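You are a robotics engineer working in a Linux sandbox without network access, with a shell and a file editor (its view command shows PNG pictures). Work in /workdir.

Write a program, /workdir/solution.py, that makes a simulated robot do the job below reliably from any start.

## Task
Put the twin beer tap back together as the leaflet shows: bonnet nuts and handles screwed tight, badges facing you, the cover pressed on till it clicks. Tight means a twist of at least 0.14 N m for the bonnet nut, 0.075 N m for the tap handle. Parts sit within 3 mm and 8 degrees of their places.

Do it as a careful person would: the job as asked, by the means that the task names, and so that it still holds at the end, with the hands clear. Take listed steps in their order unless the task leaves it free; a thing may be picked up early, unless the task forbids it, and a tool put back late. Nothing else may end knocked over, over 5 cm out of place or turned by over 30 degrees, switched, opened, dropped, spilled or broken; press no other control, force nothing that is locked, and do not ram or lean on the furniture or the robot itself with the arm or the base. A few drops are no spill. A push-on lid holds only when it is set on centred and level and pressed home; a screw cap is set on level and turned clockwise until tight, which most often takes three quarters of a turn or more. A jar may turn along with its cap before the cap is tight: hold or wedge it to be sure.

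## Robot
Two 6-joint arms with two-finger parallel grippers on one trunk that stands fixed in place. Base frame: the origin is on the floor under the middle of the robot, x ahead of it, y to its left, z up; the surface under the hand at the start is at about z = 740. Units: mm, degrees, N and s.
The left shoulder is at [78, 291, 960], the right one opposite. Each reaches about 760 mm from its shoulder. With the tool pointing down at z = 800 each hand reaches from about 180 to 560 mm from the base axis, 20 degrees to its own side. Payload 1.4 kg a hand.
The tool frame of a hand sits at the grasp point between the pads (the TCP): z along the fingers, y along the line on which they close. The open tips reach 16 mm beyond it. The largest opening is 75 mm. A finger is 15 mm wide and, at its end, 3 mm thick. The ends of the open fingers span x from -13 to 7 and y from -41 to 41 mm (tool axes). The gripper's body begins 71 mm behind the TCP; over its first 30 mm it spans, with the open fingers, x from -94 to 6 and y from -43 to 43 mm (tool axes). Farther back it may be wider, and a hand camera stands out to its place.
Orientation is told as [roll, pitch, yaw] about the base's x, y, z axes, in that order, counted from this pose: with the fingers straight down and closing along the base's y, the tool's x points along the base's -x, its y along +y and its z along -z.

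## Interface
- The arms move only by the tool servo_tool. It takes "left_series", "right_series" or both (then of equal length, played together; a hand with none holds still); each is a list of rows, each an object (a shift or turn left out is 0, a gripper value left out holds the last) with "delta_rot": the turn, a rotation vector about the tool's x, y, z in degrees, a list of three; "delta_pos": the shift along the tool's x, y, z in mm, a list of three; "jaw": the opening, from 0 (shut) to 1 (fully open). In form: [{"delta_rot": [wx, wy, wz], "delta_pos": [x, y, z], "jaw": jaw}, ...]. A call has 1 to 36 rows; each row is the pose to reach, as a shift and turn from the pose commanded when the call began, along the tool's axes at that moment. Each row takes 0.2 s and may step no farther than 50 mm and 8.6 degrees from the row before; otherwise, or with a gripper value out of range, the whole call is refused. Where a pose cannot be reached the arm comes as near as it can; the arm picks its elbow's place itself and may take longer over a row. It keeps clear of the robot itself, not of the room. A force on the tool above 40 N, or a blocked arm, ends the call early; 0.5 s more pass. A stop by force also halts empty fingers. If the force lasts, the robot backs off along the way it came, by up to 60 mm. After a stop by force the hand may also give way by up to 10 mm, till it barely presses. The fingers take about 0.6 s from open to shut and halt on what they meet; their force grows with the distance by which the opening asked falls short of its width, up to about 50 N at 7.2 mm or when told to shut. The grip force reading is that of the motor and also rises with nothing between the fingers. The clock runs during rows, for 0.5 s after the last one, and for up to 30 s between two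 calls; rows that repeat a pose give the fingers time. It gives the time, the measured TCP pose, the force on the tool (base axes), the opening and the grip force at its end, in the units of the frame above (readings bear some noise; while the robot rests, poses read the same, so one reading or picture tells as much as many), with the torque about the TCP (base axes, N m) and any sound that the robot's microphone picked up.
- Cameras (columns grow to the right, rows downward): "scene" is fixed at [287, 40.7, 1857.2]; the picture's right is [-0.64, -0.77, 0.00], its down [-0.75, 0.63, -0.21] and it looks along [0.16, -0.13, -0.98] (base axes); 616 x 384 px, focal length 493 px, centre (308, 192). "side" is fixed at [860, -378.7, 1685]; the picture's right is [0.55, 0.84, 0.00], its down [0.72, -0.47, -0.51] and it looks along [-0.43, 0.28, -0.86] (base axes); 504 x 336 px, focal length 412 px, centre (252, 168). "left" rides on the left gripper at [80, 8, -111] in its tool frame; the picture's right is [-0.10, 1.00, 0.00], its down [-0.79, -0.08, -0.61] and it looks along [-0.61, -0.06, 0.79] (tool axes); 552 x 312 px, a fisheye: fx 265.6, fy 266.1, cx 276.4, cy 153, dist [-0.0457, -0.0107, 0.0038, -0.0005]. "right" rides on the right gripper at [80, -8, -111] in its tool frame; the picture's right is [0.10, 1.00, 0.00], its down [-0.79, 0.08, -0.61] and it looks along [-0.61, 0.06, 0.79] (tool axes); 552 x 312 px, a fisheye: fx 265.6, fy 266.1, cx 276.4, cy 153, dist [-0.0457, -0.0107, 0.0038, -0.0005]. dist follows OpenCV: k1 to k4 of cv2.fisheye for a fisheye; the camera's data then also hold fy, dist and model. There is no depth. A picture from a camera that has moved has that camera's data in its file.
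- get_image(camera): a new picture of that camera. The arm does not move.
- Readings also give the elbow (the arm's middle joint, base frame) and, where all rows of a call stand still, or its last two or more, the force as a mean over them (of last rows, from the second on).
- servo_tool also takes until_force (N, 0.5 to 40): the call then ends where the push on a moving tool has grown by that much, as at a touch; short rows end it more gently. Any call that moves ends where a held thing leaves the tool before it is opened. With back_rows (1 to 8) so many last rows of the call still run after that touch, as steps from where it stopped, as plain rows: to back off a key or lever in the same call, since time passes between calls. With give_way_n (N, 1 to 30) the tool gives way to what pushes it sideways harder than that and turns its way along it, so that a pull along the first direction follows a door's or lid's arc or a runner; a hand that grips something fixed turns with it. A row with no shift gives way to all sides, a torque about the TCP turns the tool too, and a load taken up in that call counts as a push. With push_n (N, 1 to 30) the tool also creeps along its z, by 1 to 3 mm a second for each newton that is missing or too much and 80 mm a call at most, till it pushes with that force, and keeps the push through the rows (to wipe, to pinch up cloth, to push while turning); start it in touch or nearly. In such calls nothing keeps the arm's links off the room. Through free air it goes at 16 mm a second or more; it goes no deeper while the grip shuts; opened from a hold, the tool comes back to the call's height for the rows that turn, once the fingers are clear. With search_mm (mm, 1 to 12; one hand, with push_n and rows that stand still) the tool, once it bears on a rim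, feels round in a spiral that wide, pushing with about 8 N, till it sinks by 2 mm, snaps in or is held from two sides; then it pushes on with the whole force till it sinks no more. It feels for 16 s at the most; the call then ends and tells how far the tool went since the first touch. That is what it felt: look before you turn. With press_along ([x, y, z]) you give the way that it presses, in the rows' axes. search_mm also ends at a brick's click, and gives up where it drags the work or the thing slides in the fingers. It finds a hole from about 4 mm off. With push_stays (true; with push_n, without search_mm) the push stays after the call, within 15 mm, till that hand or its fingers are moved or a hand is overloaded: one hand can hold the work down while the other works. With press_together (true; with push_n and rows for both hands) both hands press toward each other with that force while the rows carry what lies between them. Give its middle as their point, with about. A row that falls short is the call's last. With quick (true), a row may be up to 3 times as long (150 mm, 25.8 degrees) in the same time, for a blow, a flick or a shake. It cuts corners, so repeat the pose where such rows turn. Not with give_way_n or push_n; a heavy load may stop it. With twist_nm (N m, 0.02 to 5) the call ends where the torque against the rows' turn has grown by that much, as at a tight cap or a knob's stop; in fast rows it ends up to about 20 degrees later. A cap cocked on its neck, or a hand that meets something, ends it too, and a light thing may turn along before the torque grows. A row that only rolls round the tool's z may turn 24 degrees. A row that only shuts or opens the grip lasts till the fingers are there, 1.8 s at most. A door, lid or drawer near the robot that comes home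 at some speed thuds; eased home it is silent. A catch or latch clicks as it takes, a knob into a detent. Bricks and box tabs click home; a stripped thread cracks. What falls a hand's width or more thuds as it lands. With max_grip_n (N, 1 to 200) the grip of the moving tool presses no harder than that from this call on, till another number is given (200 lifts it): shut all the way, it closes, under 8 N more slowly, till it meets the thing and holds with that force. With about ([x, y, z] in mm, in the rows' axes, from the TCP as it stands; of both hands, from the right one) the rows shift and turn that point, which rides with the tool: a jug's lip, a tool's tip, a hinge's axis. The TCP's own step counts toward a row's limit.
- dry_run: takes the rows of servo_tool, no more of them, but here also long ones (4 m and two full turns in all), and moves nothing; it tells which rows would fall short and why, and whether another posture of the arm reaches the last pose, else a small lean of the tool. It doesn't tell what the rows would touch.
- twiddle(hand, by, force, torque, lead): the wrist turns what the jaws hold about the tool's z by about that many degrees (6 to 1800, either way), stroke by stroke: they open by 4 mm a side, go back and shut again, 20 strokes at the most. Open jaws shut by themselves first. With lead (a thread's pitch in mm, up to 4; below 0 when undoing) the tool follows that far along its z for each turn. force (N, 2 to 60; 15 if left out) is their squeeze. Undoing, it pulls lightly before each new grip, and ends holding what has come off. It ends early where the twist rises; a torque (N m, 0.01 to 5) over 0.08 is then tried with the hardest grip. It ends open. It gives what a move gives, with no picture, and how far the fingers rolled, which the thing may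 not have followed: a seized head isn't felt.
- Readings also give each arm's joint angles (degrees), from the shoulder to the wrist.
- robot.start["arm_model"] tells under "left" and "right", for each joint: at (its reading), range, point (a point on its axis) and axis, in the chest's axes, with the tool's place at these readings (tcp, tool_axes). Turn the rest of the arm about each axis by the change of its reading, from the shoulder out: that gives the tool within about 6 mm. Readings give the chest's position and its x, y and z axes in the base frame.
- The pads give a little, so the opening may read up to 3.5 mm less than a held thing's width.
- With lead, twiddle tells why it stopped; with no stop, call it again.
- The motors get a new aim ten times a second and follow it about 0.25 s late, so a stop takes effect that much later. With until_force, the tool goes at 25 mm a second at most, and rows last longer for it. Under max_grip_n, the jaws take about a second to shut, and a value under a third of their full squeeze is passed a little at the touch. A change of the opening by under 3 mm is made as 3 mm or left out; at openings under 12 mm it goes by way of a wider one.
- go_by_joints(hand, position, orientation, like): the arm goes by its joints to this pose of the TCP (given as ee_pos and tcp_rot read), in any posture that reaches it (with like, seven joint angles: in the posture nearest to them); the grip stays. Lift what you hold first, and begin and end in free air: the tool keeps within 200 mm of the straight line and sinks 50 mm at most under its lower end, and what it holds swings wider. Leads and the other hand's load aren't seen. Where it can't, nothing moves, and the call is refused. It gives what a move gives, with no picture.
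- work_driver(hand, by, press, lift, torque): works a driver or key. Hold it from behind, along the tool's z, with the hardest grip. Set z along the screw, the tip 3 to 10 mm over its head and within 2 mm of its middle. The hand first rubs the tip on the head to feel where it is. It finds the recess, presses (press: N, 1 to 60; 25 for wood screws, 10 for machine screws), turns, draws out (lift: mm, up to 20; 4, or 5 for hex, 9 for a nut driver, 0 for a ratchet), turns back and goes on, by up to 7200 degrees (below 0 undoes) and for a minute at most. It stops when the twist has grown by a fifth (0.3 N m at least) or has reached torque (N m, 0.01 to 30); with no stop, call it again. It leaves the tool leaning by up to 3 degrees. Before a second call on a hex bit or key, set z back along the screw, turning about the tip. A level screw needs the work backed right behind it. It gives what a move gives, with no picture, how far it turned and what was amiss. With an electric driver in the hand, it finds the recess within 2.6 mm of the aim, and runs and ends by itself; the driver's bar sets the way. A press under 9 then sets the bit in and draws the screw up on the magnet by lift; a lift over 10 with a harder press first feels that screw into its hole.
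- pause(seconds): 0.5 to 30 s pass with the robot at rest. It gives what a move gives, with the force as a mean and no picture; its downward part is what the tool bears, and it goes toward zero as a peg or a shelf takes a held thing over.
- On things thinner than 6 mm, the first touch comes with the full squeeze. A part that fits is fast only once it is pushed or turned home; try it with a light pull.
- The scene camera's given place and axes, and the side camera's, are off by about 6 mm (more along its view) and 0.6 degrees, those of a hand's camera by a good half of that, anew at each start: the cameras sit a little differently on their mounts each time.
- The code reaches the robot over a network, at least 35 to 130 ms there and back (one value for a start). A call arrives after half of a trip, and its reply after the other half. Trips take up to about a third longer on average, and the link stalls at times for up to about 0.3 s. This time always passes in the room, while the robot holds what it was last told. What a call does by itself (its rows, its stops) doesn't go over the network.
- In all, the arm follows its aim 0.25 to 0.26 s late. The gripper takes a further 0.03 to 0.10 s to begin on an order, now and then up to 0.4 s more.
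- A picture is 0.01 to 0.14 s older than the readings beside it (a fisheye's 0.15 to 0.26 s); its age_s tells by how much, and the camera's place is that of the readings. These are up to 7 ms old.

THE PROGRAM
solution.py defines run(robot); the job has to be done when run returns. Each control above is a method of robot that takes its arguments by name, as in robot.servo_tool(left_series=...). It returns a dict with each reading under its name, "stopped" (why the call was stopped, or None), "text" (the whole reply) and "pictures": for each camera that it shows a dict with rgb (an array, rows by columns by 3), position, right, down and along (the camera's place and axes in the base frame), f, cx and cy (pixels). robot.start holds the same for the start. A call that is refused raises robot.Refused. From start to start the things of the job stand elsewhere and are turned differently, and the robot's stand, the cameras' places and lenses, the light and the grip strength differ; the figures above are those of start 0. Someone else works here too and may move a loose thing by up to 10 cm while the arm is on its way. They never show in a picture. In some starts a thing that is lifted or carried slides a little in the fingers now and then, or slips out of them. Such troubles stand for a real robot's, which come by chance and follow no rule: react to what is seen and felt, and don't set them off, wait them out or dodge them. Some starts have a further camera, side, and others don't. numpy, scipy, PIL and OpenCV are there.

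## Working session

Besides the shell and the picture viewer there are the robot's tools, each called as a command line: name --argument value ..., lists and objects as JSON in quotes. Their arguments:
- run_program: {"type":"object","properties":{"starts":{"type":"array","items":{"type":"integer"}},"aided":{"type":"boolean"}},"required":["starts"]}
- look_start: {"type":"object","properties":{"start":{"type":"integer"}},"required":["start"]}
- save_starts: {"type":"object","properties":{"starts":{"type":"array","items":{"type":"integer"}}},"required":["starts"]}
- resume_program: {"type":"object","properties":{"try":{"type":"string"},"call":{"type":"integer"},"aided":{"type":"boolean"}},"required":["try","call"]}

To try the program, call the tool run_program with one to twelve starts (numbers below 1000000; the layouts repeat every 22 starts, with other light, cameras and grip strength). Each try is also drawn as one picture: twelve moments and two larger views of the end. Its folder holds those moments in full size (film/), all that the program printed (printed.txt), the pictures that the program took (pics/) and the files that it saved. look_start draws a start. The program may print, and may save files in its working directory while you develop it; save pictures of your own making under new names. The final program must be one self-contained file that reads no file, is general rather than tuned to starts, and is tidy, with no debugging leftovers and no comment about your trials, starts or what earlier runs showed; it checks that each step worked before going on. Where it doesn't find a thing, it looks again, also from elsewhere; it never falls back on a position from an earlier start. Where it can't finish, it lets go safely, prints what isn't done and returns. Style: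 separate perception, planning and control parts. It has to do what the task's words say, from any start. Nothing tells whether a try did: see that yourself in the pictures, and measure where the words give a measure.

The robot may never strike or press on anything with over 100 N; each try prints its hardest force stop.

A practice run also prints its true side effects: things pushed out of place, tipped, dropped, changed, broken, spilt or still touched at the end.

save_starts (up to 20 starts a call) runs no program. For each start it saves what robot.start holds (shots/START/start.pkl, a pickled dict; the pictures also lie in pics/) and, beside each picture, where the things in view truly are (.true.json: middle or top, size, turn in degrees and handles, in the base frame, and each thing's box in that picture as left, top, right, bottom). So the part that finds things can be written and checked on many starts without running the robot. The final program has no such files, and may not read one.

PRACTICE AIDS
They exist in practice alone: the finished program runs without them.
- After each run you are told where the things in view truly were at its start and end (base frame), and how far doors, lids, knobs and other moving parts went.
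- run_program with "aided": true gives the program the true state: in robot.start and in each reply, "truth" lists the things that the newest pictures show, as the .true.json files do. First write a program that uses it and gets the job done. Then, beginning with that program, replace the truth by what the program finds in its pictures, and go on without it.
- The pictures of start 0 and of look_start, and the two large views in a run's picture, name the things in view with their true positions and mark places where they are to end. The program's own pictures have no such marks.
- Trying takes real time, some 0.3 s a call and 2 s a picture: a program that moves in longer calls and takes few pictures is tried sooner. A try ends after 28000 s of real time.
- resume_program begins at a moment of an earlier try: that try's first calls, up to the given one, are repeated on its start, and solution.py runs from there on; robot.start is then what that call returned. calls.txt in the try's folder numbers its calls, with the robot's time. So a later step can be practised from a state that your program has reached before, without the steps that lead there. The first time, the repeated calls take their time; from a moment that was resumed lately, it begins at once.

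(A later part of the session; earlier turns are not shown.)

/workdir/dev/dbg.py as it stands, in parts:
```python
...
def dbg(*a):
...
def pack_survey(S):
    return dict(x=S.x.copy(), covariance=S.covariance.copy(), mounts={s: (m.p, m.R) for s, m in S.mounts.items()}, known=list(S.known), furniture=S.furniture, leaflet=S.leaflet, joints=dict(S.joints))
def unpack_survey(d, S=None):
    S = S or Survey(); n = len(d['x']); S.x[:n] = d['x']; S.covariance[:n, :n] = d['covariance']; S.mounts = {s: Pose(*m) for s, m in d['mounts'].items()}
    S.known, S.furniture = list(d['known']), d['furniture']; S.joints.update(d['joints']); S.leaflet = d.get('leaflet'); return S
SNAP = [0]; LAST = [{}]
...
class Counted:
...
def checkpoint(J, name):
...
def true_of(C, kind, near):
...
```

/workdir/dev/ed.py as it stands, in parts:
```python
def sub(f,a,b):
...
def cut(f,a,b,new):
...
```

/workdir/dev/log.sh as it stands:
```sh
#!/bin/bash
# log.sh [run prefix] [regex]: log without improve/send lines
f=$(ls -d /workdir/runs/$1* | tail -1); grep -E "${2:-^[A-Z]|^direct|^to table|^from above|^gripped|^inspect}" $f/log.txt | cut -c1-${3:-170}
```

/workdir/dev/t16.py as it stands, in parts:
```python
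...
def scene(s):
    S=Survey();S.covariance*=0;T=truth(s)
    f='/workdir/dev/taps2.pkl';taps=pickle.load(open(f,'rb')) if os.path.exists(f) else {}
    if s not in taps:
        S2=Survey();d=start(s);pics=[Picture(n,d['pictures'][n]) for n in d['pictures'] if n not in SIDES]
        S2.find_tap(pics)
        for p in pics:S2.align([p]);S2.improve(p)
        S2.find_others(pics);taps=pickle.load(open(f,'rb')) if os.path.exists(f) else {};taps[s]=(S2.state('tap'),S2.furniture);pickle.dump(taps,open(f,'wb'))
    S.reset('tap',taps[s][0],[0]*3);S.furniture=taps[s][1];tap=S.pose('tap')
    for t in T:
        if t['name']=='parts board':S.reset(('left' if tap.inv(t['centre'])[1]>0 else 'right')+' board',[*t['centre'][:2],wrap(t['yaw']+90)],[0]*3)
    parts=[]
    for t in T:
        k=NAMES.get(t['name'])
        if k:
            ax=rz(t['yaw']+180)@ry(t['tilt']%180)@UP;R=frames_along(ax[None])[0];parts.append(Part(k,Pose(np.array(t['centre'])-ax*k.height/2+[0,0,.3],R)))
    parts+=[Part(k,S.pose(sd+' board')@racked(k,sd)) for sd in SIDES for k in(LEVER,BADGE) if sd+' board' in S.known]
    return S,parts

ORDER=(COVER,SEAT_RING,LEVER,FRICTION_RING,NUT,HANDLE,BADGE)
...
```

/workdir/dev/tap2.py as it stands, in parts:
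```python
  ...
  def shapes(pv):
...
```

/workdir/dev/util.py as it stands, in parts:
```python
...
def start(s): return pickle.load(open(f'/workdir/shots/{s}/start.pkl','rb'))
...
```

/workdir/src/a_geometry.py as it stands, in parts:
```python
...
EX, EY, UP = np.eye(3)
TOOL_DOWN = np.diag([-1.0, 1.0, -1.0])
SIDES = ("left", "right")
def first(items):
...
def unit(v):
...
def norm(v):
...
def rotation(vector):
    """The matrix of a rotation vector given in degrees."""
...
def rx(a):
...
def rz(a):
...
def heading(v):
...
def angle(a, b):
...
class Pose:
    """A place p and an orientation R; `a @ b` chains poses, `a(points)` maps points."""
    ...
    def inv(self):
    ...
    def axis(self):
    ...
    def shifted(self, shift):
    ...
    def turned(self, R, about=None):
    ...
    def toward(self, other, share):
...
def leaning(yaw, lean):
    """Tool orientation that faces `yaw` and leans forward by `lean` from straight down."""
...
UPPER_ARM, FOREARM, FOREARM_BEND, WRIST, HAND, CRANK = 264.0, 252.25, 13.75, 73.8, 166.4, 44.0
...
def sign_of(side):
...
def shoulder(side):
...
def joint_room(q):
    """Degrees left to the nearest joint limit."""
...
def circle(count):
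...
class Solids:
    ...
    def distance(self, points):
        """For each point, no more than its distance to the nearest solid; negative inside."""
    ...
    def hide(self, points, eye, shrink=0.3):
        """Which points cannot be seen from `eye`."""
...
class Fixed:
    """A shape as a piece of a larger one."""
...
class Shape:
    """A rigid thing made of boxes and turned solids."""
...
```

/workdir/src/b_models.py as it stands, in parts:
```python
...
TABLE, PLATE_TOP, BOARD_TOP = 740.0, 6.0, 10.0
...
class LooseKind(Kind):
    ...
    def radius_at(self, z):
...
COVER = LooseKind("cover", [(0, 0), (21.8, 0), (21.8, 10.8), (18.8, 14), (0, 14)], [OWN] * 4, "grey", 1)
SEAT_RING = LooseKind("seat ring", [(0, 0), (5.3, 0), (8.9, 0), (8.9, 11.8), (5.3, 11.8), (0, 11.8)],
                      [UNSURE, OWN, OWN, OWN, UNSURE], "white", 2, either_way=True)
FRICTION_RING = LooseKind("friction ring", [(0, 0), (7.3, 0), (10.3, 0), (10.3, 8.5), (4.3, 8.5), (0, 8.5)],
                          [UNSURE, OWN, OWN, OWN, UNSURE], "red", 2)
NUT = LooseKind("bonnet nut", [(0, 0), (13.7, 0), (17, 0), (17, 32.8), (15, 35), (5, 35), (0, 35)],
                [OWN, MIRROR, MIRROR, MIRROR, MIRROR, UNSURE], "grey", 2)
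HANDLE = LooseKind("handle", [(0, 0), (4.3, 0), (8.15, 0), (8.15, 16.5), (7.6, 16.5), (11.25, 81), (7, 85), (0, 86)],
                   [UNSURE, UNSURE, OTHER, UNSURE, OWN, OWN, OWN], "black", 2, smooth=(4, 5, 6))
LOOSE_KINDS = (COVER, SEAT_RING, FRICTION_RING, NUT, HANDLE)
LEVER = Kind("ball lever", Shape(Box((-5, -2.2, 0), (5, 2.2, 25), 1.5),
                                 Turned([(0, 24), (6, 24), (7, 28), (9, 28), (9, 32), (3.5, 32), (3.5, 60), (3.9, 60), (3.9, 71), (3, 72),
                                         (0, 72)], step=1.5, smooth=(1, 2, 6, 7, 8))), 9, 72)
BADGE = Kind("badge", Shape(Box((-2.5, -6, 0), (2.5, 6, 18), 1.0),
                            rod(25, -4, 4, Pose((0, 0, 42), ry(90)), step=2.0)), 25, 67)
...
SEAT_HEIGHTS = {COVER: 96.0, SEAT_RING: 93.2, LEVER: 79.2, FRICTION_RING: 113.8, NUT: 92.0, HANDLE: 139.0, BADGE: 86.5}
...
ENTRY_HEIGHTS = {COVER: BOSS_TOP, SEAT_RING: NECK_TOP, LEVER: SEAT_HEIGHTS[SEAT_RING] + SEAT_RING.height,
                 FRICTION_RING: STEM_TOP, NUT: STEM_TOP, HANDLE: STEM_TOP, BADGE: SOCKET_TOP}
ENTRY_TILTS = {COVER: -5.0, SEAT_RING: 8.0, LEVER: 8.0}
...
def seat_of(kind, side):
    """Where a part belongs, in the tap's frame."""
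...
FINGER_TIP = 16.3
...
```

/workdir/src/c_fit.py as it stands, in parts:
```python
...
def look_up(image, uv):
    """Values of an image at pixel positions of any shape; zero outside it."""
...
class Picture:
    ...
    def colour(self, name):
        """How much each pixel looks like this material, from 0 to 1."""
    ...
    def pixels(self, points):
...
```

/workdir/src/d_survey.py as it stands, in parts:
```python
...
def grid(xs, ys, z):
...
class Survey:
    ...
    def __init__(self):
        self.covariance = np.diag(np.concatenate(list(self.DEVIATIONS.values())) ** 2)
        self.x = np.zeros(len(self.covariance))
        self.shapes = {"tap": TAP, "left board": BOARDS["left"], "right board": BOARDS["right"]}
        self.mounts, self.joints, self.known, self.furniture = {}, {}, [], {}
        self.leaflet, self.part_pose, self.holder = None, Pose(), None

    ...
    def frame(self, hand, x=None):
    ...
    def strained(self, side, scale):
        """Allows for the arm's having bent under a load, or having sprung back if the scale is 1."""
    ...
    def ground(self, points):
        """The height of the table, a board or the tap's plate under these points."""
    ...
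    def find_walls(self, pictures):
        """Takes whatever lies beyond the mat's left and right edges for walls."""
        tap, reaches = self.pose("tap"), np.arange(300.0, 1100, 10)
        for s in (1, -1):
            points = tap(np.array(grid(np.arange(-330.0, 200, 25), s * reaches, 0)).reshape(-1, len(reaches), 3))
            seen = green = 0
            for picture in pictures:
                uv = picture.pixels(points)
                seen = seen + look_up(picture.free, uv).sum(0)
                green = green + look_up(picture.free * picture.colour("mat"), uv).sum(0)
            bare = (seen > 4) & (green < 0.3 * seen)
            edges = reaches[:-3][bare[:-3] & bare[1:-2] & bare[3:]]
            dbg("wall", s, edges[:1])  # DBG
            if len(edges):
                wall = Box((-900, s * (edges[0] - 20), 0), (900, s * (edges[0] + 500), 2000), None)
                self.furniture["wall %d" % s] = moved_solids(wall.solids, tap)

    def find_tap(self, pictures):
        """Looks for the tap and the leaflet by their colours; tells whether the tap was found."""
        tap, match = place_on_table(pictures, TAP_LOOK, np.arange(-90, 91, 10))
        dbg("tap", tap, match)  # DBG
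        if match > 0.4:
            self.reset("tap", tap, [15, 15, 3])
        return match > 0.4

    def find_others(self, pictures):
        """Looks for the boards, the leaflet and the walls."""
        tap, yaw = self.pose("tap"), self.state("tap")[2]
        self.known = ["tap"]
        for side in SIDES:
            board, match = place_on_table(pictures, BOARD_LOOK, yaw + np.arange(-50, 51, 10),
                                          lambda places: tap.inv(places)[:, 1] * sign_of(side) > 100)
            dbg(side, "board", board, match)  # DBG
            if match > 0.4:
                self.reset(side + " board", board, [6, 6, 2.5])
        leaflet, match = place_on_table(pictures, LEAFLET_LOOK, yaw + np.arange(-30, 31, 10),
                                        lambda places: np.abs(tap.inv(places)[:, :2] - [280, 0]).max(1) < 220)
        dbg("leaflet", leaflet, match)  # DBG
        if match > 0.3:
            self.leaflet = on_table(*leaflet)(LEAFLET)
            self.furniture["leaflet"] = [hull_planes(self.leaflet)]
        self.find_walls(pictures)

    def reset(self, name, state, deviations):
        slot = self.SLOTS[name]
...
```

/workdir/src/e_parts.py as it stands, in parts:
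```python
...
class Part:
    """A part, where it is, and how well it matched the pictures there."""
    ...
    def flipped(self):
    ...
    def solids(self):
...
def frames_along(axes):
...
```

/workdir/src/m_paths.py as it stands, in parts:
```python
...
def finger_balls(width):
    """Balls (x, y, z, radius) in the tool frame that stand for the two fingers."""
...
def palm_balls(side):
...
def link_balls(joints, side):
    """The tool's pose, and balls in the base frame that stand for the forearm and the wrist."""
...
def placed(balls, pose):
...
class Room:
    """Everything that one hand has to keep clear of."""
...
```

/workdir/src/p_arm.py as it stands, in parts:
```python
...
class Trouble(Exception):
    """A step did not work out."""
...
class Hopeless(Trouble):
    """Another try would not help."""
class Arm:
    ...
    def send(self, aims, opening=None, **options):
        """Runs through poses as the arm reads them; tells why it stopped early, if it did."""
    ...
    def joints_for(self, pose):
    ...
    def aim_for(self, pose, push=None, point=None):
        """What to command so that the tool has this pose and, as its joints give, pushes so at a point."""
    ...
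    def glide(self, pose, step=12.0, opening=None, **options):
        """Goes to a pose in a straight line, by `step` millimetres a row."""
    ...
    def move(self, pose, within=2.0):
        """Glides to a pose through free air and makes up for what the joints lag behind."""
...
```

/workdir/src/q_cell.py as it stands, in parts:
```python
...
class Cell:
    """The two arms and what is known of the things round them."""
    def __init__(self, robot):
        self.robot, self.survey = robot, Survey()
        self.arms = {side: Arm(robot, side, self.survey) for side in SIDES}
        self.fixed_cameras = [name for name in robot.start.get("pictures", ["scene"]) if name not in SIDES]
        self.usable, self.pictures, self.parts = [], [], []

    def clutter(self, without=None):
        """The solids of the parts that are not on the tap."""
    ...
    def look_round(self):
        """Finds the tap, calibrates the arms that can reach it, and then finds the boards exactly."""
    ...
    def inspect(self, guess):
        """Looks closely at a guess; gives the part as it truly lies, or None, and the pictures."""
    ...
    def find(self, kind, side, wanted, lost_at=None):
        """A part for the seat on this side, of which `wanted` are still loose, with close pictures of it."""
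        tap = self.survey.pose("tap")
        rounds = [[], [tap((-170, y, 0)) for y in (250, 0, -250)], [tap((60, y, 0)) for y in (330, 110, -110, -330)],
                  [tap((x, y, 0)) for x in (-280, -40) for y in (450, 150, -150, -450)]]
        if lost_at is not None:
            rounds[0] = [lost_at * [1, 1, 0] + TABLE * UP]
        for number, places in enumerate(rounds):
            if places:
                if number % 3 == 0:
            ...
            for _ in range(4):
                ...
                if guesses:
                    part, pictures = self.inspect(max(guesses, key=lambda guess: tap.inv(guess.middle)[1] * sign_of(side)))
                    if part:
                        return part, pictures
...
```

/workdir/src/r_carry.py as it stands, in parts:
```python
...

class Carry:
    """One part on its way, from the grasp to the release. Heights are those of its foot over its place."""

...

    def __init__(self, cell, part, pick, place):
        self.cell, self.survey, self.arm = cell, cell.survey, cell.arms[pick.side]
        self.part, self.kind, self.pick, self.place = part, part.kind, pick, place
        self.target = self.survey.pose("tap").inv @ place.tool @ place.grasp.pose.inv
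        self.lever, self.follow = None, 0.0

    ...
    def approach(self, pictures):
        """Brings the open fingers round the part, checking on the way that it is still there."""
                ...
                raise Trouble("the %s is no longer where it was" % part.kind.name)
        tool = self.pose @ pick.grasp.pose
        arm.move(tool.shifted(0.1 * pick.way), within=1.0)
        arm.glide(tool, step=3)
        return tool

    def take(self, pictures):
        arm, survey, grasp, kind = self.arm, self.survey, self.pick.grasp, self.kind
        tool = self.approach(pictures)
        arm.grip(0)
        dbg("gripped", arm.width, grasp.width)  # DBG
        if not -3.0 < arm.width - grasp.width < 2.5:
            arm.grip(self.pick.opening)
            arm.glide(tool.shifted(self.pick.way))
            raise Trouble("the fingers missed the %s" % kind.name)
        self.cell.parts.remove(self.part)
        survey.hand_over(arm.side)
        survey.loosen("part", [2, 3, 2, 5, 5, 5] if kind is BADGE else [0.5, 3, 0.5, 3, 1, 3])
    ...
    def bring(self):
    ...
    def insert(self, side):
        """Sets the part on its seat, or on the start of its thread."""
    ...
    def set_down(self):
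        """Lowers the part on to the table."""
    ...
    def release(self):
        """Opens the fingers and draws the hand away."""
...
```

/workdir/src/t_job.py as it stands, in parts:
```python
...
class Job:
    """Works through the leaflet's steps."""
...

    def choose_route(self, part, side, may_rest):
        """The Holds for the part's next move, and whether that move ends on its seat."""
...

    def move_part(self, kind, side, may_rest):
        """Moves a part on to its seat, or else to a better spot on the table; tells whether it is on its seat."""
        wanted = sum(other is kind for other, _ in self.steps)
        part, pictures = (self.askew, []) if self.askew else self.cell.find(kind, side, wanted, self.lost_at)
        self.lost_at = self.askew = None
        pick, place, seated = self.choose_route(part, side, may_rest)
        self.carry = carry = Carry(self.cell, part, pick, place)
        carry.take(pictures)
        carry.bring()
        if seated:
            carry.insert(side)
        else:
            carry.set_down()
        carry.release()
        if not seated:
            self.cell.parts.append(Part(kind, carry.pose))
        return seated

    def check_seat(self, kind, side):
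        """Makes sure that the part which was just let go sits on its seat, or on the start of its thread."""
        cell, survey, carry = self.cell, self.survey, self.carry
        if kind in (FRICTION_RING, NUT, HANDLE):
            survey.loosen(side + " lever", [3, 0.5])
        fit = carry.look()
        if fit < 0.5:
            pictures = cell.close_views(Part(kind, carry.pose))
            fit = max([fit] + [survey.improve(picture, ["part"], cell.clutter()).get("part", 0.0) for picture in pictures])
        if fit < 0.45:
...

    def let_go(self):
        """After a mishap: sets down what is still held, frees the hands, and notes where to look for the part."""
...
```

```bash
cd /workdir/dev; cat > ../src/n_grasps.py <<'E'


# ----------------------------------------------------------------------------
# Planning: grasps
# ----------------------------------------------------------------------------

TIP_PINCH, DEEP_PINCH = np.array([1.5, 0.0, 11.8]), np.array([-1.0, 0.0, 8.0])
SHUT_TIPS = np.array([(x, y, FINGER_TIP) for x in (-4, 6) for y in (-3.3, 3.3)])


class Grasp:
    """The tool's pose in a part's frame, the width that the fingers meet, and how much worse than the best it is.

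    The part's points `centred` come to lie midway between the fingers as they close.
    """

    def __init__(self, height, R, width, cost=0.0, pinch=TIP_PINCH, centred=((0, 0, -10), (0, 0, 10))):
        self.pose, self.width, self.cost = Pose((0, 0, height), R) @ Pose(-pinch), width, cost
        self.centred = np.array(centred) + UP * height


def grasps_of(kind, step=10):
    leans = np.arange(-130.0, 131, step)
    if kind is HANDLE:
        return [Grasp(height, leaning(0, lean), width, cost)
                for height, width, cost in ((11, 17, 0.0), (32, 18, 0.6), (50, 20.5, 0.9)) for lean in leans if abs(lean) > 45]
    if kind is LEVER:
        return [Grasp(52, leaning(spin, lean), 8, lean / 60, DEEP_PINCH) for spin in range(0, 180, 10) for lean in range(0, 71, 10)]
    if kind is BADGE:
        rims = [Grasp(42, rx(roll) @ leaning(0, lean), 50, abs(roll) / 90 + abs(lean) / 90, DEEP_PINCH, (4 * EX, -4 * EX))
                for roll in range(-60, 61, 10) for lean in range(-10, 91, 10)]
        faces = [Grasp(42, rx(roll) @ leaning(spin, 0), 8, 0.6 + abs(roll) / 120, DEEP_PINCH, (9 * EY, -9 * EY, 9 * UP))
                 for roll in range(-90, 91, 10) for spin in (90, -90)]
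        return rims + faces
    height, pinch = {COVER: (9.3, TIP_PINCH), SEAT_RING: (11, TIP_PINCH), FRICTION_RING: (8.3, TIP_PINCH), NUT: (21, DEEP_PINCH)}[kind]
    return [Grasp(height, leaning(0, lean), 2 * kind.radius, abs(lean) / 60, pinch) for lean in leans]


def spare_grasps_of(kind):
    """More grasps, good enough to move a part to a better spot: closer together, and also by its two ends."""
    if kind is HANDLE:
        return [Grasp(height, leaning(0, lean), 2 * kind.radius_at(height), abs(height - 50) / 60)
                for height in range(10, 80, 8) for lean in range(-145, 146, 5) if abs(lean) > 30]
    ends = [Grasp(kind.height / 2, rx(turn) @ TOOL_DOWN, kind.height, 0.0, TIP_PINCH + 0.4 * kind.radius * UP, 10 * circle(3))
            for turn in (90, -90)]
    return ends + grasps_of(kind, 5)


def symmetries_of(kind, flips, step):
    """The changes of a part's pose that leave it as it is."""
    spins = [Pose(R=rz(spin)) for spin in range(0, 360, 360 if kind is BADGE else 180 if kind is LEVER else step)]
    return spins + [Pose((0, 0, kind.height), rx(180)) @ spin for spin in spins if kind.either_way and flips]


GRASPS = {kind: grasps_of(kind) for kind in LOOSE_KINDS + (LEVER, BADGE)}
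HAND_CORNERS = np.array([(86, 0, -119), (-85, 45, -80), (-85, -45, -80), (0, 50, -75), (0, -50, -75), (-CRANK, 0, -HAND)])


class Hold:
    """A hand at a part: the tool's pose, the way out from there, the opening on that way, and how awkward it all is."""

    def __init__(self, side, grasp, tool, way, opening, cost):
        self.side, self.grasp, self.tool, self.way, self.opening, self.cost = side, grasp, tool, way, opening, cost


class Reach:
    """Rates the poses of one hand in a room."""

    def __init__(self, survey, side, room):
        self.survey, self.side, self.room, self.palm = survey, side, room, palm_balls(side)

    def posture(self, tool):
        """How awkward the arm is with the tool like this, leaving the fingers aside; infinite if it cannot be."""
        joints = self.survey.joints_for(self.side, tool)
        if joint_room(joints) < 4:
            return np.inf
        gap = self.room.gap(np.concatenate([placed(self.palm, tool), link_balls(joints, self.side)[1]]))
        if gap < 6:
            return np.inf
        return 5 / joint_room(joints) + 6 / gap + ((joints[4] - 90) / 70) ** 2 + (joints[5] / 130) ** 2

    def finger_gap(self, tool, width):
        return self.room.gap(placed(finger_balls(width), tool))

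    def blind(self, grasp, tool):
        """Whether something stands between the hand's camera and the foot of the part."""
        eye, foot = tool((80, 8 * sign_of(self.side), -111)), (tool @ grasp.pose.inv).p
        return self.room.solids.hide([foot + 45 * unit(eye - foot)], eye, shrink=-9.0)[0]

    def hold(self, grasp, tool, rise, slanting=False, tilt=0.0):
        """The best way in and out for this grasp; `slanting` also allows those along the fingers."""
        cost = self.posture(tool)
        if tilt:
            cost = max(cost, self.posture(tool.shifted(10 * UP).turned(rotation(-1.3 * tilt * tool.R[:, 1]))))
        ways = [UP * rise] + [rise * unit(lift * UP - tool.axis) for lift in (0.4, 0.0) if slanting and tool.axis[2] < -0.2]
        for extra, way in zip((0.0, 1.0, 1.3), ways if cost < np.inf else ()):
            line = [tool.shifted(way * share) for share in (0, 0.15, 0.35, 0.6, 1)]
            for opening, price in ((grasp.width + 14, 0.0), (grasp.width + 6, 1.0)) if grasp.width else ((0, 0.0),):
                if all(self.finger_gap(pose, opening + 2) > 0.8 for pose in line):
                    worst = max(cost, self.posture(line[-1]), self.posture(line[-2]))
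                    if worst < np.inf:
                        worst += extra + price + 2 * self.blind(grasp, line[2])
                        return Hold(self.side, grasp, tool, way, opening, worst)
        return None

    def holds(self, part, grasps, rise, lying, tilt=0.0, step=10):
        """For each of the grasps that works on this part, lying or to be placed with room to tilt it, the best Hold."""
        frames, found = [part.pose @ symmetry for symmetry in symmetries_of(part.kind, lying, step)], {}
        places, turns = np.array([frame.p for frame in frames]), np.array([frame.R for frame in frames])
        for grasp in grasps:
            corners = places[:, None] + grasp.pose(HAND_CORNERS) @ turns.transpose(0, 2, 1)
            wrist = np.linalg.norm(corners[:, -1] - shoulder(self.side), axis=1)
            likely = np.flatnonzero((corners[..., 2].min(1) > TABLE + 22) & (wrist < 605))
            rated = sorted((self.posture(frames[k] @ grasp.pose), k) for k in likely)
            options = (self.hold(grasp, frames[k] @ grasp.pose, rise, lying and part.kind in LOOSE_KINDS, tilt)
                       for cost, k in rated if cost < np.inf)
            options = list(itertools.islice(filter(None, options), 4))
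            if options:
                found[grasp] = min(options, key=cost_of)
        return found

    def touches(self, part):
        """Holds with the shut fingertips on top of a part, the best ones first."""
        kind, found = part.kind, []
        top = 1 / max(abs(part.pose.axis[2]) / (kind.height / 2), norm(part.pose.axis[:2]) / kind.radius_at(kind.height / 2))
        for turn, lean, roll in itertools.product(range(-75, 76, 15), range(0, 71, 10), range(-150, 151, 15)):
            R = leaning(heading(part.middle - shoulder(self.side)) + turn, lean) @ rz(roll)
            lowness = np.exp(-SHUT_TIPS @ R[2] / 1.5)
            grasp = Grasp(kind.height / 2, part.pose.R.T @ R, 0, pinch=lowness @ SHUT_TIPS / lowness.sum() - top * R[2])
            found.append(self.hold(grasp, part.pose @ grasp.pose, 45, slanting=True))
        return sorted(filter(None, found), key=cost_of)

    def from_above(self, place, pinch, width, sweep):
        """The cost and pose of the best tool that has its point `pinch` at a place and can turn to and fro about it."""
        options = [(np.inf, None)]
        for lean, turn in itertools.product(range(0, 61, 5), range(-60, 61, 15)):
            tool = Pose(place, leaning(heading(place - shoulder(self.side)) + turn, lean)) @ Pose(-pinch)
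            poses = [tool.turned(rz(a), place) for a in np.linspace(sweep / 2, -sweep / 2, 5 if sweep else 1)]
            cost = lean / 40
            for pose in poses + [poses[0].shifted(45 * UP)]:
                if cost < min(options, key=first)[0]:
                    cost = max(cost, lean / 40 + self.posture(pose)) if self.finger_gap(pose, width) > 0.8 else np.inf
            options.append((cost, tool))
        return min(options, key=first)


# ----------------------------------------------------------------------------
# Planning: routes of a part
# ----------------------------------------------------------------------------

class Route:
    """One move of a part, from one Hold to another. It is to "fit", to "rest" on the table, or to "drag" there."""

    def __init__(self, cost=np.inf, pick=None, place=None, purpose="fit"):
        self.cost, self.pick, self.place, self.purpose = cost, pick, place, purpose


def cost_of(option):
    return option.cost


def cheapest(routes):
    return min(routes, key=cost_of, default=Route())


def pairs(picks, places, purpose):
    """The routes with those grasps that work at both ends."""
    return [Route(pick.cost + places[grasp].cost + grasp.cost * (purpose == "fit"), pick, places[grasp], purpose)
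            for grasp, pick in picks.items() if grasp in places]


class Routes:
    """The ways to bring one part to its seat."""

    EASY, DEAD_END = 3.0, 12.0

    def __init__(self, survey, sides, room, part, side):
        self.survey, self.room, self.part, self.kind = survey, room, part, part.kind
        self.reaches = [Reach(survey, hand, room) for hand in sides]
        seat, rise = Part(part.kind, survey.pose("tap") @ seat_of(part.kind, side)), ENTRY_HEIGHTS[part.kind] - SEAT_HEIGHTS[part.kind]
        self.fitting = [reach.holds(seat, GRASPS[part.kind], rise + 15, False, ENTRY_TILTS.get(part.kind, 0.0))
                        for reach in self.reaches]

    def best(self, may_rest):
        """The part's next move: to its seat if that is easy, else to a spot from which it is easier."""
        direct = self.to_seat(self.part)
        if self.kind not in LOOSE_KINDS or direct.cost < (self.EASY if may_rest else np.inf):
            return direct
        route = self.to_table(GRASPS[self.kind], direct.cost - 1)
        if min(route.cost, direct.cost) == np.inf:
            route = self.to_table(spare_grasps_of(self.kind), np.inf, step=5)
            route = route if route.cost < np.inf else self.by_dragging()
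        return route if route.cost < np.inf else direct

    def to_seat(self, part):
        return cheapest(route for reach, places in zip(self.reaches, self.fitting)
                        for route in pairs(reach.holds(part, places, 45, True), places, "fit"))

    def to_table(self, grasps, limit, step=10):
        """The best route to a free spot, and an attitude, from which the way to the seat costs less than `limit`."""
        routes = []
        for reach in self.reaches:
            picks = reach.holds(self.part, grasps, 45, True, step=step).values()
            picks = {pick.grasp: pick for pick in sorted(picks, key=lambda pick: pick.cost + pick.grasp.cost * (step < 10))[:30]}
            for rank, spot in enumerate(free_spots(self.survey, self.room, self.kind, reach.side, 3) if picks else ()):
                for rest in rest_choices(self.part, spot):
                    route = cheapest(pairs(picks, reach.holds(rest, picks, 35, False), "rest"))
                    routes.append((route.cost + 0.3 * rank, route, rest))
        best = Route()
        for cost, route, rest in sorted(routes, key=first):
            if cost + 0.8 < best.cost:
                onward = min(self.to_seat(rest).cost, self.DEAD_END)
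                route.cost = cost + 1.5 * onward if onward < limit else np.inf
                best = cheapest([best, route])
        return best

    def by_dragging(self):
        """The best route on which the fingertips drag the part to where it can be grasped, or else toward the hand."""
        part, routes = self.part, []
        surface = part.middle + self.kind.points @ part.pose.R.T + 1.5 * UP
        touches = [reach.touches(part)[:60] for reach in self.reaches]
        for shift in np.concatenate([circle(12) * length for length in (40, 75, 110)]):
            shares = np.linspace(0.2, 1, 8)
            if min(self.room.solids.distance(surface + share * shift).min() for share in shares) < 0:
                continue
            floor = self.survey.ground(np.array([part.middle, part.middle + shift]))
            end = Part(self.kind, part.pose.shifted(shift + (floor[1] - floor[0]) * UP))
            grasped = min((hold.cost for reach in self.reaches for hold in reach.holds(end, GRASPS[self.kind], 45, True).values()),
                          default=self.DEAD_END + min(norm(end.middle - shoulder(reach.side)) for reach in self.reaches) / 50)
            for reach, picks in zip(self.reaches, touches):
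                for pick in picks:
                    place = reach.hold(pick.grasp, end.pose @ pick.grasp.pose, 45, slanting=True)
                    line = (pick.tool.toward(place.tool, share) for share in shares[::2]) if place else ()
                    if place and all(reach.posture(tool) < np.inf and reach.finger_gap(tool, 2) > 0.8 for tool in line):
                        routes.append(Route(max(pick.cost, place.cost) + grasped + norm(shift) / 100, pick, place, "drag"))
                        break
        return cheapest(routes)


def free_spots(survey, room, kind, hand, count=4):
    """Points on the bare table, with room round them, where this hand works at ease."""
    points = np.array(grid(np.arange(270.0, 560, 15), np.arange(-560.0, 560, 15), TABLE))
    gaps = room.solids.distance(points + 3 * UP) - kind.height / 2
    offsets = points[:, :2] - shoulder(hand)[:2]
    costs = np.abs(np.linalg.norm(offsets, axis=1) - 370) / 100 + np.abs(points[:, 1]) / 600 + 60 / np.maximum(gaps, 1)
    costs[gaps < 25] = np.inf
    spots = []
    while len(spots) < count and costs.min() < np.inf:
        spots.append(points[np.argmin(costs)])
        costs[np.linalg.norm(points - spots[-1], axis=1) < 70] = np.inf
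    return spots


def rest_choices(part, spot):
    """The part standing at a spot, lying there in any direction, or, if it is so now, upside down."""
    kind = part.kind
    lying = [Part(kind, Pose(spot + kind.radius * UP - R[:, 2] * kind.height / 2, R)) for R in frames_along(circle(12))]
    standing = Part(kind, Pose(spot))
    return [standing] * (kind is not HANDLE) + lying * (kind is not COVER) + [standing.flipped()] * (part.tilt > 135)
E
cat > t25.py <<'E'
from t16 import *
def say(r):
    return '%s%.1f%s%d/%d'%(r.purpose[0].upper()*(r.purpose!='fit'),r.cost,r.pick.side[0],angle(r.pick.tool.axis,-UP),angle(r.place.tool.axis,-UP)) if r.pick else 'NO'
for s in map(int,sys.argv[1:]):
    np.random.seed(s);S,parts=scene(s);t0=time.time();out=[];tap=S.pose('tap')
    for k in ORDER:
        for side in SIDES[:1 if k is COVER else 2]:
            mine=[p for p in parts if p.kind is k]
            if not mine:continue
            p=max(mine,key=lambda p:tap.inv(p.middle)[1]*sign_of(side));parts.remove(p)
            room=Room(S.solids()+[x for q in parts for x in q.solids()]);o=[];t1=time.time()
            for n in range(4):
                r=Routes(S,SIDES,room,p,side).best(n==0);o.append(say(r))
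                if r.purpose=='fit':break
                p=Part(k,r.place.tool@r.place.grasp.pose.inv);o[-1]+='%s t%d'%(tap.inv(p.middle)[:2].astype(int).tolist(),p.tilt)
            if len(o)>1 or r.cost>3:out.append('%s(%.0fs) %s |'%(k.name[:2],time.time()-t1,' > '.join(o)))
            S.shapes['tap']=Shape(*S.shapes['tap'].pieces,Fixed(k.shape,seat_of(k,side)))
    print(s,'%.0fs'%(time.time()-t0),' '.join(out),flush=True)
E
time (python t25.py 0 1 2 3 4 5 6 7 8 9 > /tmp/a.txt 2>&1 &  python t25.py 10 11 12 13 14 15 16 17 18 19 > /tmp/b.txt 2>&1; wait); cat /tmp/a.txt /tmp/b.txt
```

```text
0 10s se(4s) R5.2r14/10[-310, 127] t90 > 1.8l30/60 | fr(2s) R4.0l40/40[-295, 67] t0 > 1.0r30/30 |
1 8s fr(3s) D4.8l50/50[40, 166] t0 > 1.0l20/20 |
2 8s ha(3s) R1.8r25/20[-244, 12] t90 > 0.7r22/70 |
3 7s fr(2s) D2.5r40/40[51, -139] t0 > 1.1r20/20 |
4 6s ha(3s) R5.7l31/31[-371, -146] t90 > 0.7r10/90 |
5 8s ha(4s) R2.1r10/10[-252, 103] t90 > 0.7l22/70 |
6 5s ha(2s) R1.7r34/30[-330, 43] t90 > 0.6r10/80 |
7 7s fr(1s) D4.3l60/60[78, 265] t0 > 2.9l40/40 | ha(2s) R3.2l20/0[-311, 155] t90 > 0.7r20/70 |
8 5s 
9 5s 
10 10s se(6s) R6.6r30/30[-320, -35] t90 > 2.2r20/70 |
11 6s 
12 11s se(5s) R4.4r50/40[-252, 93] t0 > 0.6r10/10 | ha(3s) R1.6r25/22[-297, 153] t90 > 0.7r10/80 |
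13 6s ha(2s) R2.1l27/40[-311, 151] t90 > 0.7r20/70 |
14 5s 
15 6s ha(2s) R2.8l33/30[-282, -27] t90 > 0.6l10/80 |
16 8s se(1s) R3.9r40/40[-256, 69] t0 > 0.6r10/10 | ha(3s) R1.7r23/20[-241, 54] t90 > 0.7r22/70 |
17 6s ha(2s) R1.9l28/31[-281, 19] t90 > 0.7r10/80 |
18 12s fr(3s) R3.7l20/10[-257, 151] t90 > 1.9l30/60 | fr(2s) D4.2r30/30[42, -136] t0 > 1.0r10/10 | ha(3s) R2.6r28/31[-242, 151] t90 > 0.7l22/70 |
19 12s se(8s) R4.3l40/50[-315, 70] t0 > 0.8r20/20 |
real	1m22.260s
user	2m31.109s
sys	0m0.173s
```

```bash
cd /workdir/dev; cat > /tmp/e.py <<'E'
from ed import *
sub('r_carry.py','''    def __init__(self, cell, part, pick, place):
        self.cell, self.survey, self.arm = cell, cell.survey, cell.arms[pick.side]
        self.part, self.kind, self.pick, self.place = part, part.kind, pick, place
        self.target = self.survey.pose("tap").inv @ place.tool @ place.grasp.pose.inv
''','''    def __init__(self, cell, part, route):
        self.cell, self.survey, self.arm = cell, cell.survey, cell.arms[route.pick.side]
        self.part, self.kind, self.pick, self.place = part, part.kind, route.pick, route.place
        self.target = self.survey.pose("tap").inv @ self.place.tool @ self.place.grasp.pose.inv
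''')
sub('r_carry.py','''        tool = self.pose @ pick.grasp.pose
        arm.move(tool.shifted(0.1 * pick.way), within=1.0)
        arm.glide(tool, step=3)
        return tool
''','''        tool = self.pose @ pick.grasp.pose
        arm.move(tool.shifted(0.1 * pick.way), within=1.0)
        arm.glide(tool, step=3)
        return tool

    def drag(self, pictures):
        """Presses the shut fingertips on the part and draws it over the table; gives the place where it should be now."""
        arm, shift = self.arm, self.place.tool.p - self.pick.tool.p
        tool, tip = self.approach(pictures), SHUT_TIPS.mean(0)
        line = [tool.shifted(share * shift) for share in (0, 0, *np.linspace(0, 1, 30), 1)]
        arm.send([arm.aim_for(pose, -DRAG_PUSH * UP, pose(tip)) for pose in line])
        arm.glide(line[-1].shifted(self.place.way))
        self.survey.strained(arm.side, 1)
        self.cell.parts.remove(self.part)
        return self.pose.shifted(shift)
''')
sub('r_carry.py','class Carry:','DRAG_PUSH = 5.0\n\n\nclass Carry:')
cut('t_job.py','    def choose_route','    def check_seat','''    def move_part(self, kind, side, may_rest):
        """Moves a part on to its seat, or else to a better spot on the table; tells whether it is on its seat."""
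        cell, wanted = self.cell, sum(other is kind for other, _ in self.steps)
        part, pictures = (self.askew, []) if self.askew else cell.find(kind, side, wanted, self.lost_at)
        self.lost_at = self.askew = None
        room = Room(self.survey.solids() + cell.clutter(part))
        route = Routes(self.survey, [arm.side for arm in cell.usable], room, part, side).best(may_rest)
        dbg("Route", route.purpose, route.cost, route.pick and (route.pick.side, round(angle(route.pick.tool.axis, -UP)), round(angle(route.place.tool.axis, -UP))), self.survey.pose("tap").inv(part.middle).round(), round(part.tilt))  # DBG
        if route.cost == np.inf:
            cell.awkward.append(part.middle)
            raise Trouble("no hand can take the %s from where it lies" % kind.name)
        self.carry = carry = Carry(cell, part, route)
        if route.purpose == "drag":
            cell.parts.append(Part(kind, carry.drag(pictures)))
            return False
        carry.take(pictures)
        carry.bring()
        if route.purpose == "fit":
            carry.insert(side)
            carry.release()
            return True
        carry.set_down()
        carry.release()
        cell.parts.append(Part(kind, carry.pose))
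        return False

''')
sub('q_cell.py','self.usable, self.pictures, self.parts = [], [], []','self.usable, self.pictures, self.parts, self.awkward = [], [], [], []')
sub('q_cell.py','''                    part, pictures = self.inspect(max(guesses, key=lambda guess: tap.inv(guess.middle)[1] * sign_of(side)))
''','''                    part, pictures = self.inspect(min(guesses, key=lambda guess: (
                        sum(norm(guess.middle - place) < 15 for place in self.awkward), -tap.inv(guess.middle)[1] * sign_of(side))))
''')
# bare mat
sub('d_survey.py','''    def find_tap(self, pictures):''','''    def find_bare_mat(self, pictures):
        """Notes the points near the robot round which the pictures show the mat."""
        xs, ys = np.arange(180.0, 600, 15), np.arange(-600.0, 600, 15)
        points = np.array(grid(xs, ys, TABLE)).reshape(len(xs), len(ys), 3)
        seen, green = self._mat_votes(pictures, points)
        self.bare = points[cv2.blur(np.float32(green > 0.5 * seen), (7, 7)) > 0.75]

    @staticmethod
    def _mat_votes(pictures, points):
        """In how many pictures each point is in view, and in how many it has the mat's colour."""
        seen = green = 0
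        for picture in pictures:
            uv = picture.pixels(points)
            seen, green = seen + look_up(picture.free, uv), green + look_up(picture.free * picture.colour("mat"), uv)
        return seen, green

    def find_tap(self, pictures):''')
cut('d_survey.py','''            seen = green = 0
            for picture in pictures:
                uv = picture.pixels(points)
                seen = seen + look_up(picture.free, uv).sum(0)''','            bare = (seen','''            seen, green = (votes.sum(0) for votes in self._mat_votes(pictures, points))
''')
sub('d_survey.py','''        self.find_walls(pictures)
''','''        self.find_walls(pictures)
        self.find_bare_mat(pictures)
''')
sub('d_survey.py','self.leaflet, self.part_pose, self.holder = None, Pose(), None','self.leaflet, self.bare, self.part_pose, self.holder = None, None, Pose(), None')
sub('n_grasps.py','''    points = np.array(grid(np.arange(270.0, 560, 15), np.arange(-560.0, 560, 15), TABLE))
''','''    points = survey.bare[survey.bare[:, 0] > 265]
''')
sub('n_grasps.py','while len(spots) < count and costs.min() < np.inf','while len(spots) < count and costs.min(initial=np.inf) < np.inf')
sub('../dev/dbg.py','leaflet=S.leaflet,','leaflet=S.leaflet, bare=S.bare,')
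sub('../dev/dbg.py',"S.leaflet = d.get('leaflet');","S.leaflet = d.get('leaflet'); S.bare = d.get('bare', np.array(grid(np.arange(270., 560, 15), np.arange(-560., 560, 15), TABLE)));")
sub('../dev/t16.py',"S.furniture=taps[s][1];","S.furniture=taps[s][1];S.bare=np.array(grid(np.arange(270., 560, 15), np.arange(-560., 560, 15), TABLE));")
E
PYTHONPATH=. python /tmp/e.py
cat > x5.py <<'E'


def run(robot):
    robot = Counted(robot); cell = Cell(robot); job = Job(cell); S = cell.survey
    cell.look_round(); checkpoint(job, 13)
    dbg('Bare', len(S.bare), S.bare.min(0), S.bare.max(0))
    tap = S.pose('tap')
    rings = [t for t in robot.start['truth'] if t['name'] == 'friction ring']
    dbg('Rings', [(t['centre'], t['tilt']) for t in rings])
    real = Routes.best
    def best(self, may):
        r = real(self, may)
        if r.purpose == 'fit' and r.cost < 99: raise Hopeless('fit %.1f' % r.cost)
        return r
    Routes.best = best
    for side in SIDES:
        for n in range(4):
            try:
                job.move_part(FRICTION_RING, side, n == 0)
                dbg('Moved', cell.parts[-1].middle, true_of(cell, FRICTION_RING, cell.parts[-1].middle))
            except Trouble as t:
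                dbg('TROUBLE', t); job.let_go()
                if isinstance(t, Hopeless): break
E
./build.sh dev/x5.py; (for i in $(seq 60); do sleep 10; free -m | awk '/Mem/{print $3}'; done > /tmp/mem.txt 2>&1 &)
```

```text
2611 solution.py
```

run_program --starts '[1,3,7,18]' --aided true

```text
start 1: the program ran to its end; ended at 175 s after 111 calls; force stops 0; side effects: none; picture: runs/051_start1/film.png
truly, at the start (base frame, mm): seat ring middle [370.0, -96.0, 746.0], turned 100.0 degrees; ball lever middle [509.0, 276.0, 788.0], turned -90.0 degrees; friction ring middle [570.0, 47.0, 750.0], turned -111.0 degrees; beer badge middle [509.0, 201.0, 783.0], turned -90.0 degrees; seat ring middle [390.0, -431.0, 746.0], turned -55.0 degrees; ball lever middle [448.0, -271.0, 788.0], turned -97.0 degrees; friction ring middle [481.0, -337.0, 751.0], turned 155.0 degrees; water badge middle [457.0, -197.0, 783.0], turned -97.0 degrees; bonnet nut middle [315.0, 61.0, 757.0], turned -160.0 degrees; tap handle middle [382.0, 6.0, 751.0], turned 96.0 degrees; bonnet nut middle [408.0, -184.0, 767.0], turned 87.0 degrees; tap handle middle [587.0, -322.0, 751.0], turned -73.0 degrees; manifold cover middle [241.0, 0.0, 747.0], turned 32.0 degrees; parts board middle [408.0, -266.0, 759.0], turned -97.0 degrees; parts board middle [469.0, 276.0, 759.0], turned -90.0 degrees
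truly, at the end (base frame, mm): seat ring middle [370.0, -96.0, 746.0], turned 100.0 degrees; ball lever middle [509.0, 276.0, 788.0], turned -90.0 degrees; friction ring middle [570.0, 47.0, 750.0], turned -111.0 degrees; beer badge middle [509.0, 201.0, 783.0], turned -90.0 degrees; seat ring middle [390.0, -431.0, 746.0], turned -55.0 degrees; ball lever middle [447.0, -271.0, 788.0], turned -97.0 degrees; friction ring middle [490.0, -336.0, 744.0], turned 158.0 degrees; water badge middle [456.0, -197.0, 783.0], turned -97.0 degrees; bonnet nut middle [315.0, 61.0, 757.0], turned -160.0 degrees; tap handle middle [382.0, 6.0, 751.0], turned 96.0 degrees; bonnet nut middle [408.0, -184.0, 767.0], turned 86.0 degrees; tap handle middle [587.0, -322.0, 751.0], turned -73.0 degrees; manifold cover middle [241.0, 0.0, 747.0], turned 32.0 degrees; parts board middle [469.0, 276.0, 759.0], turned -90.0 degrees; parts board middle [408.0, -266.0, 759.0], turned -97.0 degrees

start 3: the program ran to its end; ended at 112 s after 71 calls; force stops 0; side effects: none; picture: runs/051_start3/film.png
truly, at the start (base frame, mm): seat ring middle [608.0, 162.0, 746.0], turned 105.0 degrees; ball lever middle [498.0, 267.0, 788.0], turned -91.0 degrees; friction ring middle [347.0, 169.0, 744.0], turned 82.0 degrees; beer badge middle [496.0, 192.0, 783.0], turned -91.0 degrees; seat ring middle [327.0, 22.0, 746.0], turned 138.0 degrees; ball lever middle [417.0, -335.0, 788.0], turned -115.0 degrees; friction ring middle [586.0, -77.0, 744.0], turned 100.0 degrees; water badge middle [450.0, -267.0, 783.0], turned -115.0 degrees; bonnet nut middle [365.0, 105.0, 757.0], turned 31.0 degrees; tap handle middle [303.0, 207.0, 751.0], turned -25.0 degrees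; bonnet nut middle [407.0, -107.0, 757.0], turned -2.0 degrees; tap handle middle [301.0, -265.0, 756.0], turned -140.0 degrees; manifold cover middle [262.0, -84.0, 747.0], turned -165.0 degrees; parts board middle [458.0, 267.0, 759.0], turned -91.0 degrees; parts board middle [381.0, -317.0, 759.0], turned -115.0 degrees
truly, at the end (base frame, mm): seat ring middle [608.0, 162.0, 746.0], turned 105.0 degrees; ball lever middle [498.0, 267.0, 788.0], turned -91.0 degrees; friction ring middle [347.0, 169.0, 744.0], turned 82.0 degrees; beer badge middle [496.0, 192.0, 783.0], turned -91.0 degrees; seat ring middle [327.0, 22.0, 746.0], turned 138.0 degrees; ball lever middle [417.0, -335.0, 788.0], turned -115.0 degrees; friction ring middle [615.0, -94.0, 744.0], turned 104.0 degrees; water badge middle [450.0, -267.0, 783.0], turned -115.0 degrees; bonnet nut middle [365.0, 105.0, 757.0], turned 31.0 degrees; tap handle middle [303.0, 207.0, 751.0], turned -25.0 degrees; bonnet nut middle [407.0, -107.0, 757.0], turned -2.0 degrees; tap handle middle [301.0, -265.0, 756.0], turned -140.0 degrees; manifold cover middle [262.0, -84.0, 747.0], turned -165.0 degrees; leaflet middle [797.0, -82.0, 873.0], turned -88.0 degrees; parts board middle [381.0, -317.0, 759.0], turned -115.0 degrees; parts board middle [458.0, 267.0, 759.0], turned -91.0 degrees

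start 7: the program ran to its end; ended at 199 s after 118 calls; force stops 0; side effects: none; picture: runs/051_start7/film.png
truly, at the start (base frame, mm): seat ring middle [303.0, 132.0, 746.0], turned 115.0 degrees; ball lever middle [523.0, 123.0, 788.0], turned -96.0 degrees; friction ring middle [716.0, 6.0, 744.0], turned 164.0 degrees; beer badge middle [514.0, 49.0, 783.0], turned -96.0 degrees; seat ring middle [325.0, -523.0, 746.0], turned -125.0 degrees; ball lever middle [537.0, -425.0, 788.0], turned -90.0 degrees; friction ring middle [618.0, -358.0, 744.0], turned 148.0 degrees; water badge middle [537.0, -350.0, 783.0], turned -90.0 degrees; bonnet nut middle [509.0, 185.0, 767.0], turned -128.0 degrees; tap handle middle [629.0, 82.0, 751.0], turned 76.0 degrees; bonnet nut middle [681.0, -534.0, 757.0], turned -133.0 degrees; tap handle middle [371.0, -435.0, 751.0], turned 30.0 degrees; manifold cover middle [454.0, -194.0, 747.0], turned 18.0 degrees; parts board middle [497.0, -425.0, 759.0], turned -90.0 degrees; parts board middle [483.0, 128.0, 759.0], turned -96.0 degrees
truly, at the end (base frame, mm): seat ring middle [303.0, 132.0, 746.0], turned 115.0 degrees; ball lever middle [523.0, 123.0, 788.0], turned -96.0 degrees; friction ring middle [636.0, 7.0, 744.0], turned 179.0 degrees; beer badge middle [514.0, 49.0, 783.0], turned -96.0 degrees; seat ring middle [325.0, -523.0, 746.0], turned -125.0 degrees; ball lever middle [537.0, -425.0, 788.0], turned -90.0 degrees; friction ring middle [618.0, -358.0, 744.0], turned 148.0 degrees; water badge middle [537.0, -350.0, 783.0], turned -90.0 degrees; bonnet nut middle [509.0, 185.0, 767.0], turned -128.0 degrees; tap handle middle [629.0, 82.0, 751.0], turned 76.0 degrees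; bonnet nut middle [681.0, -534.0, 757.0], turned -133.0 degrees; tap handle middle [371.0, -435.0, 751.0], turned 30.0 degrees; manifold cover middle [454.0, -194.0, 747.0], turned 18.0 degrees; parts board middle [497.0, -425.0, 759.0], turned -90.0 degrees; leaflet middle [799.0, -257.0, 873.0], turned -102.0 degrees; parts board middle [483.0, 128.0, 759.0], turned -96.0 degrees

start 18: the program ran to its end; ended at 119 s after 84 calls; force stops 0; side effects: none; picture: runs/051_start18/film.png
truly, at the start (base frame, mm): seat ring middle [364.0, 112.0, 746.0], turned -4.0 degrees; ball lever middle [540.0, 143.0, 788.0], turned -82.0 degrees; friction ring middle [490.0, 10.0, 750.0], turned -169.0 degrees; beer badge middle [551.0, 69.0, 783.0], turned -82.0 degrees; seat ring middle [443.0, -195.0, 746.0], turned 146.0 degrees; ball lever middle [471.0, -399.0, 788.0], turned -61.0 degrees; friction ring middle [570.0, -217.0, 750.0], turned 154.0 degrees; water badge middle [435.0, -333.0, 783.0], turned -61.0 degrees; bonnet nut middle [429.0, -128.0, 757.0], turned -6.0 degrees; tap handle middle [393.0, 341.0, 751.0], turned 108.0 degrees; bonnet nut middle [393.0, -371.0, 767.0], turned 133.0 degrees; tap handle middle [479.0, -282.0, 750.0], turned 68.0 degrees; manifold cover middle [292.0, -123.0, 747.0], turned -56.0 degrees; parts board middle [500.0, 138.0, 759.0], turned -82.0 degrees; parts board middle [436.0, -418.0, 759.0], turned -61.0 degrees
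truly, at the end (base frame, mm): seat ring middle [364.0, 112.0, 746.0], turned -4.0 degrees; ball lever middle [540.0, 143.0, 788.0], turned -82.0 degrees; friction ring middle [294.0, 21.0, 750.0], turned 120.0 degrees; beer badge middle [551.0, 69.0, 783.0], turned -82.0 degrees; seat ring middle [443.0, -195.0, 746.0], turned 146.0 degrees; ball lever middle [471.0, -399.0, 788.0], turned -61.0 degrees; friction ring middle [570.0, -217.0, 750.0], turned 154.0 degrees; water badge middle [435.0, -333.0, 783.0], turned -61.0 degrees; bonnet nut middle [429.0, -128.0, 757.0], turned -6.0 degrees; tap handle middle [393.0, 341.0, 751.0], turned 108.0 degrees; bonnet nut middle [393.0, -371.0, 767.0], turned 133.0 degrees; tap handle middle [479.0, -282.0, 750.0], turned 68.0 degrees; manifold cover middle [292.0, -123.0, 747.0], turned -56.0 degrees; parts board middle [500.0, 138.0, 759.0], turned -82.0 degrees; parts board middle [436.0, -418.0, 759.0], turned -61.0 degrees
```

```bash
cd /workdir/dev; sort -n /tmp/mem.txt | tail -1; for s in 1 3 7 18; do echo == $s; ./log.sh 051_start$s/ '^[A-Z]|^inspect|^stock' 260 | grep -v "^stock" ; done; grep -h "^stock" ../runs/051_start1/log.txt | cut -c1-900
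```

```text
2059
== 1
== 3
== 7
== 18
stock [('ball', 512, 277, 788, 1.0), ('badg', 512, 202, 783, 1.0), ('ball', 452, -269, 788, 1.0), ('badg', 461, -195, 783, 1.0), ('bonn', 318, 63, 757, 0.92), ('seat', 396, -432, 745, 0.94), ('hand', 386, 9, 750, 0.82), ('hand', 590, -306, 750, 0.81), ('fric', 485, -336, 750, 0.76), ('cove', 579, -304, 758, 0.61), ('cove', 247, 0, 754, 0.7), ('bonn', 411, -181, 767, 0.69), ('bonn', 569, -292, 756, 0.56), ('hand', 559, -30, 765, 0.57), ('fric', 573, 49, 755, 0.64), ('hand', 230, 15, 750, 0.41), ('seat', 421, 16, 748, 0.48), ('bonn', 891, 121, 757, 0.53), ('bonn', 891, 85, 757, 0.52), ('seat', 372, -94, 745, 0.55), ('bonn', 887, 243, 757, 0.5), ('hand', 225, 1, 750, 0.34), ('bonn', 530, 81, 762, 0.47), ('bonn', 150, 481, 762, 0.44), ('cove', 367, 1, 758, 0.36), ('seat', 601, -362, 750, 0.47), ('seat', 538, -112, 754, 0.41), ('cove', 407, 4, 758, 0.28), ('seat', 485, -42, 754, 0.39), ('cove
stock [('ball', 512, 277, 788, 1.0), ('badg', 512, 202, 783, 1.0), ('ball', 452, -269, 788, 1.0), ('badg', 461, -195, 783, 1.0), ('bonn', 318, 63, 757, 0.92), ('seat', 396, -432, 745, 0.94), ('hand', 386, 9, 750, 0.82), ('hand', 591, -321, 750, 0.8), ('cove', 579, -304, 758, 0.61), ('cove', 247, 0, 754, 0.7), ('bonn', 411, -181, 767, 0.69), ('bonn', 569, -292, 756, 0.56), ('hand', 556, 27, 755, 0.29), ('hand', 230, 15, 750, 0.41), ('seat', 421, 16, 748, 0.48), ('bonn', 891, 121, 757, 0.53), ('bonn', 891, 85, 757, 0.52), ('seat', 372, -94, 745, 0.55), ('bonn', 887, 243, 757, 0.5), ('hand', 225, 1, 750, 0.34), ('bonn', 548, 48, 762, 0.3), ('bonn', 150, 481, 762, 0.44), ('cove', 367, 1, 758, 0.36), ('seat', 601, -362, 750, 0.47), ('seat', 538, -112, 754, 0.41), ('cove', 407, 4, 758, 0.28), ('seat', 485, -42, 754, 0.39), ('cove', 608, -343, 747, 0.27),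 ('seat', 556, 93, 751, 0.33), ('seat', grep: /workdir/runs/051_start1/solution.py/log.txt: Not a directory
grep: /workdir/runs/051_start3/solution.py/log.txt: Not a directory
grep: /workdir/runs/051_start7/solution.py/log.txt: Not a directory
grep: /workdir/runs/051_start18/solution.py/log.txt: Not a directory
```

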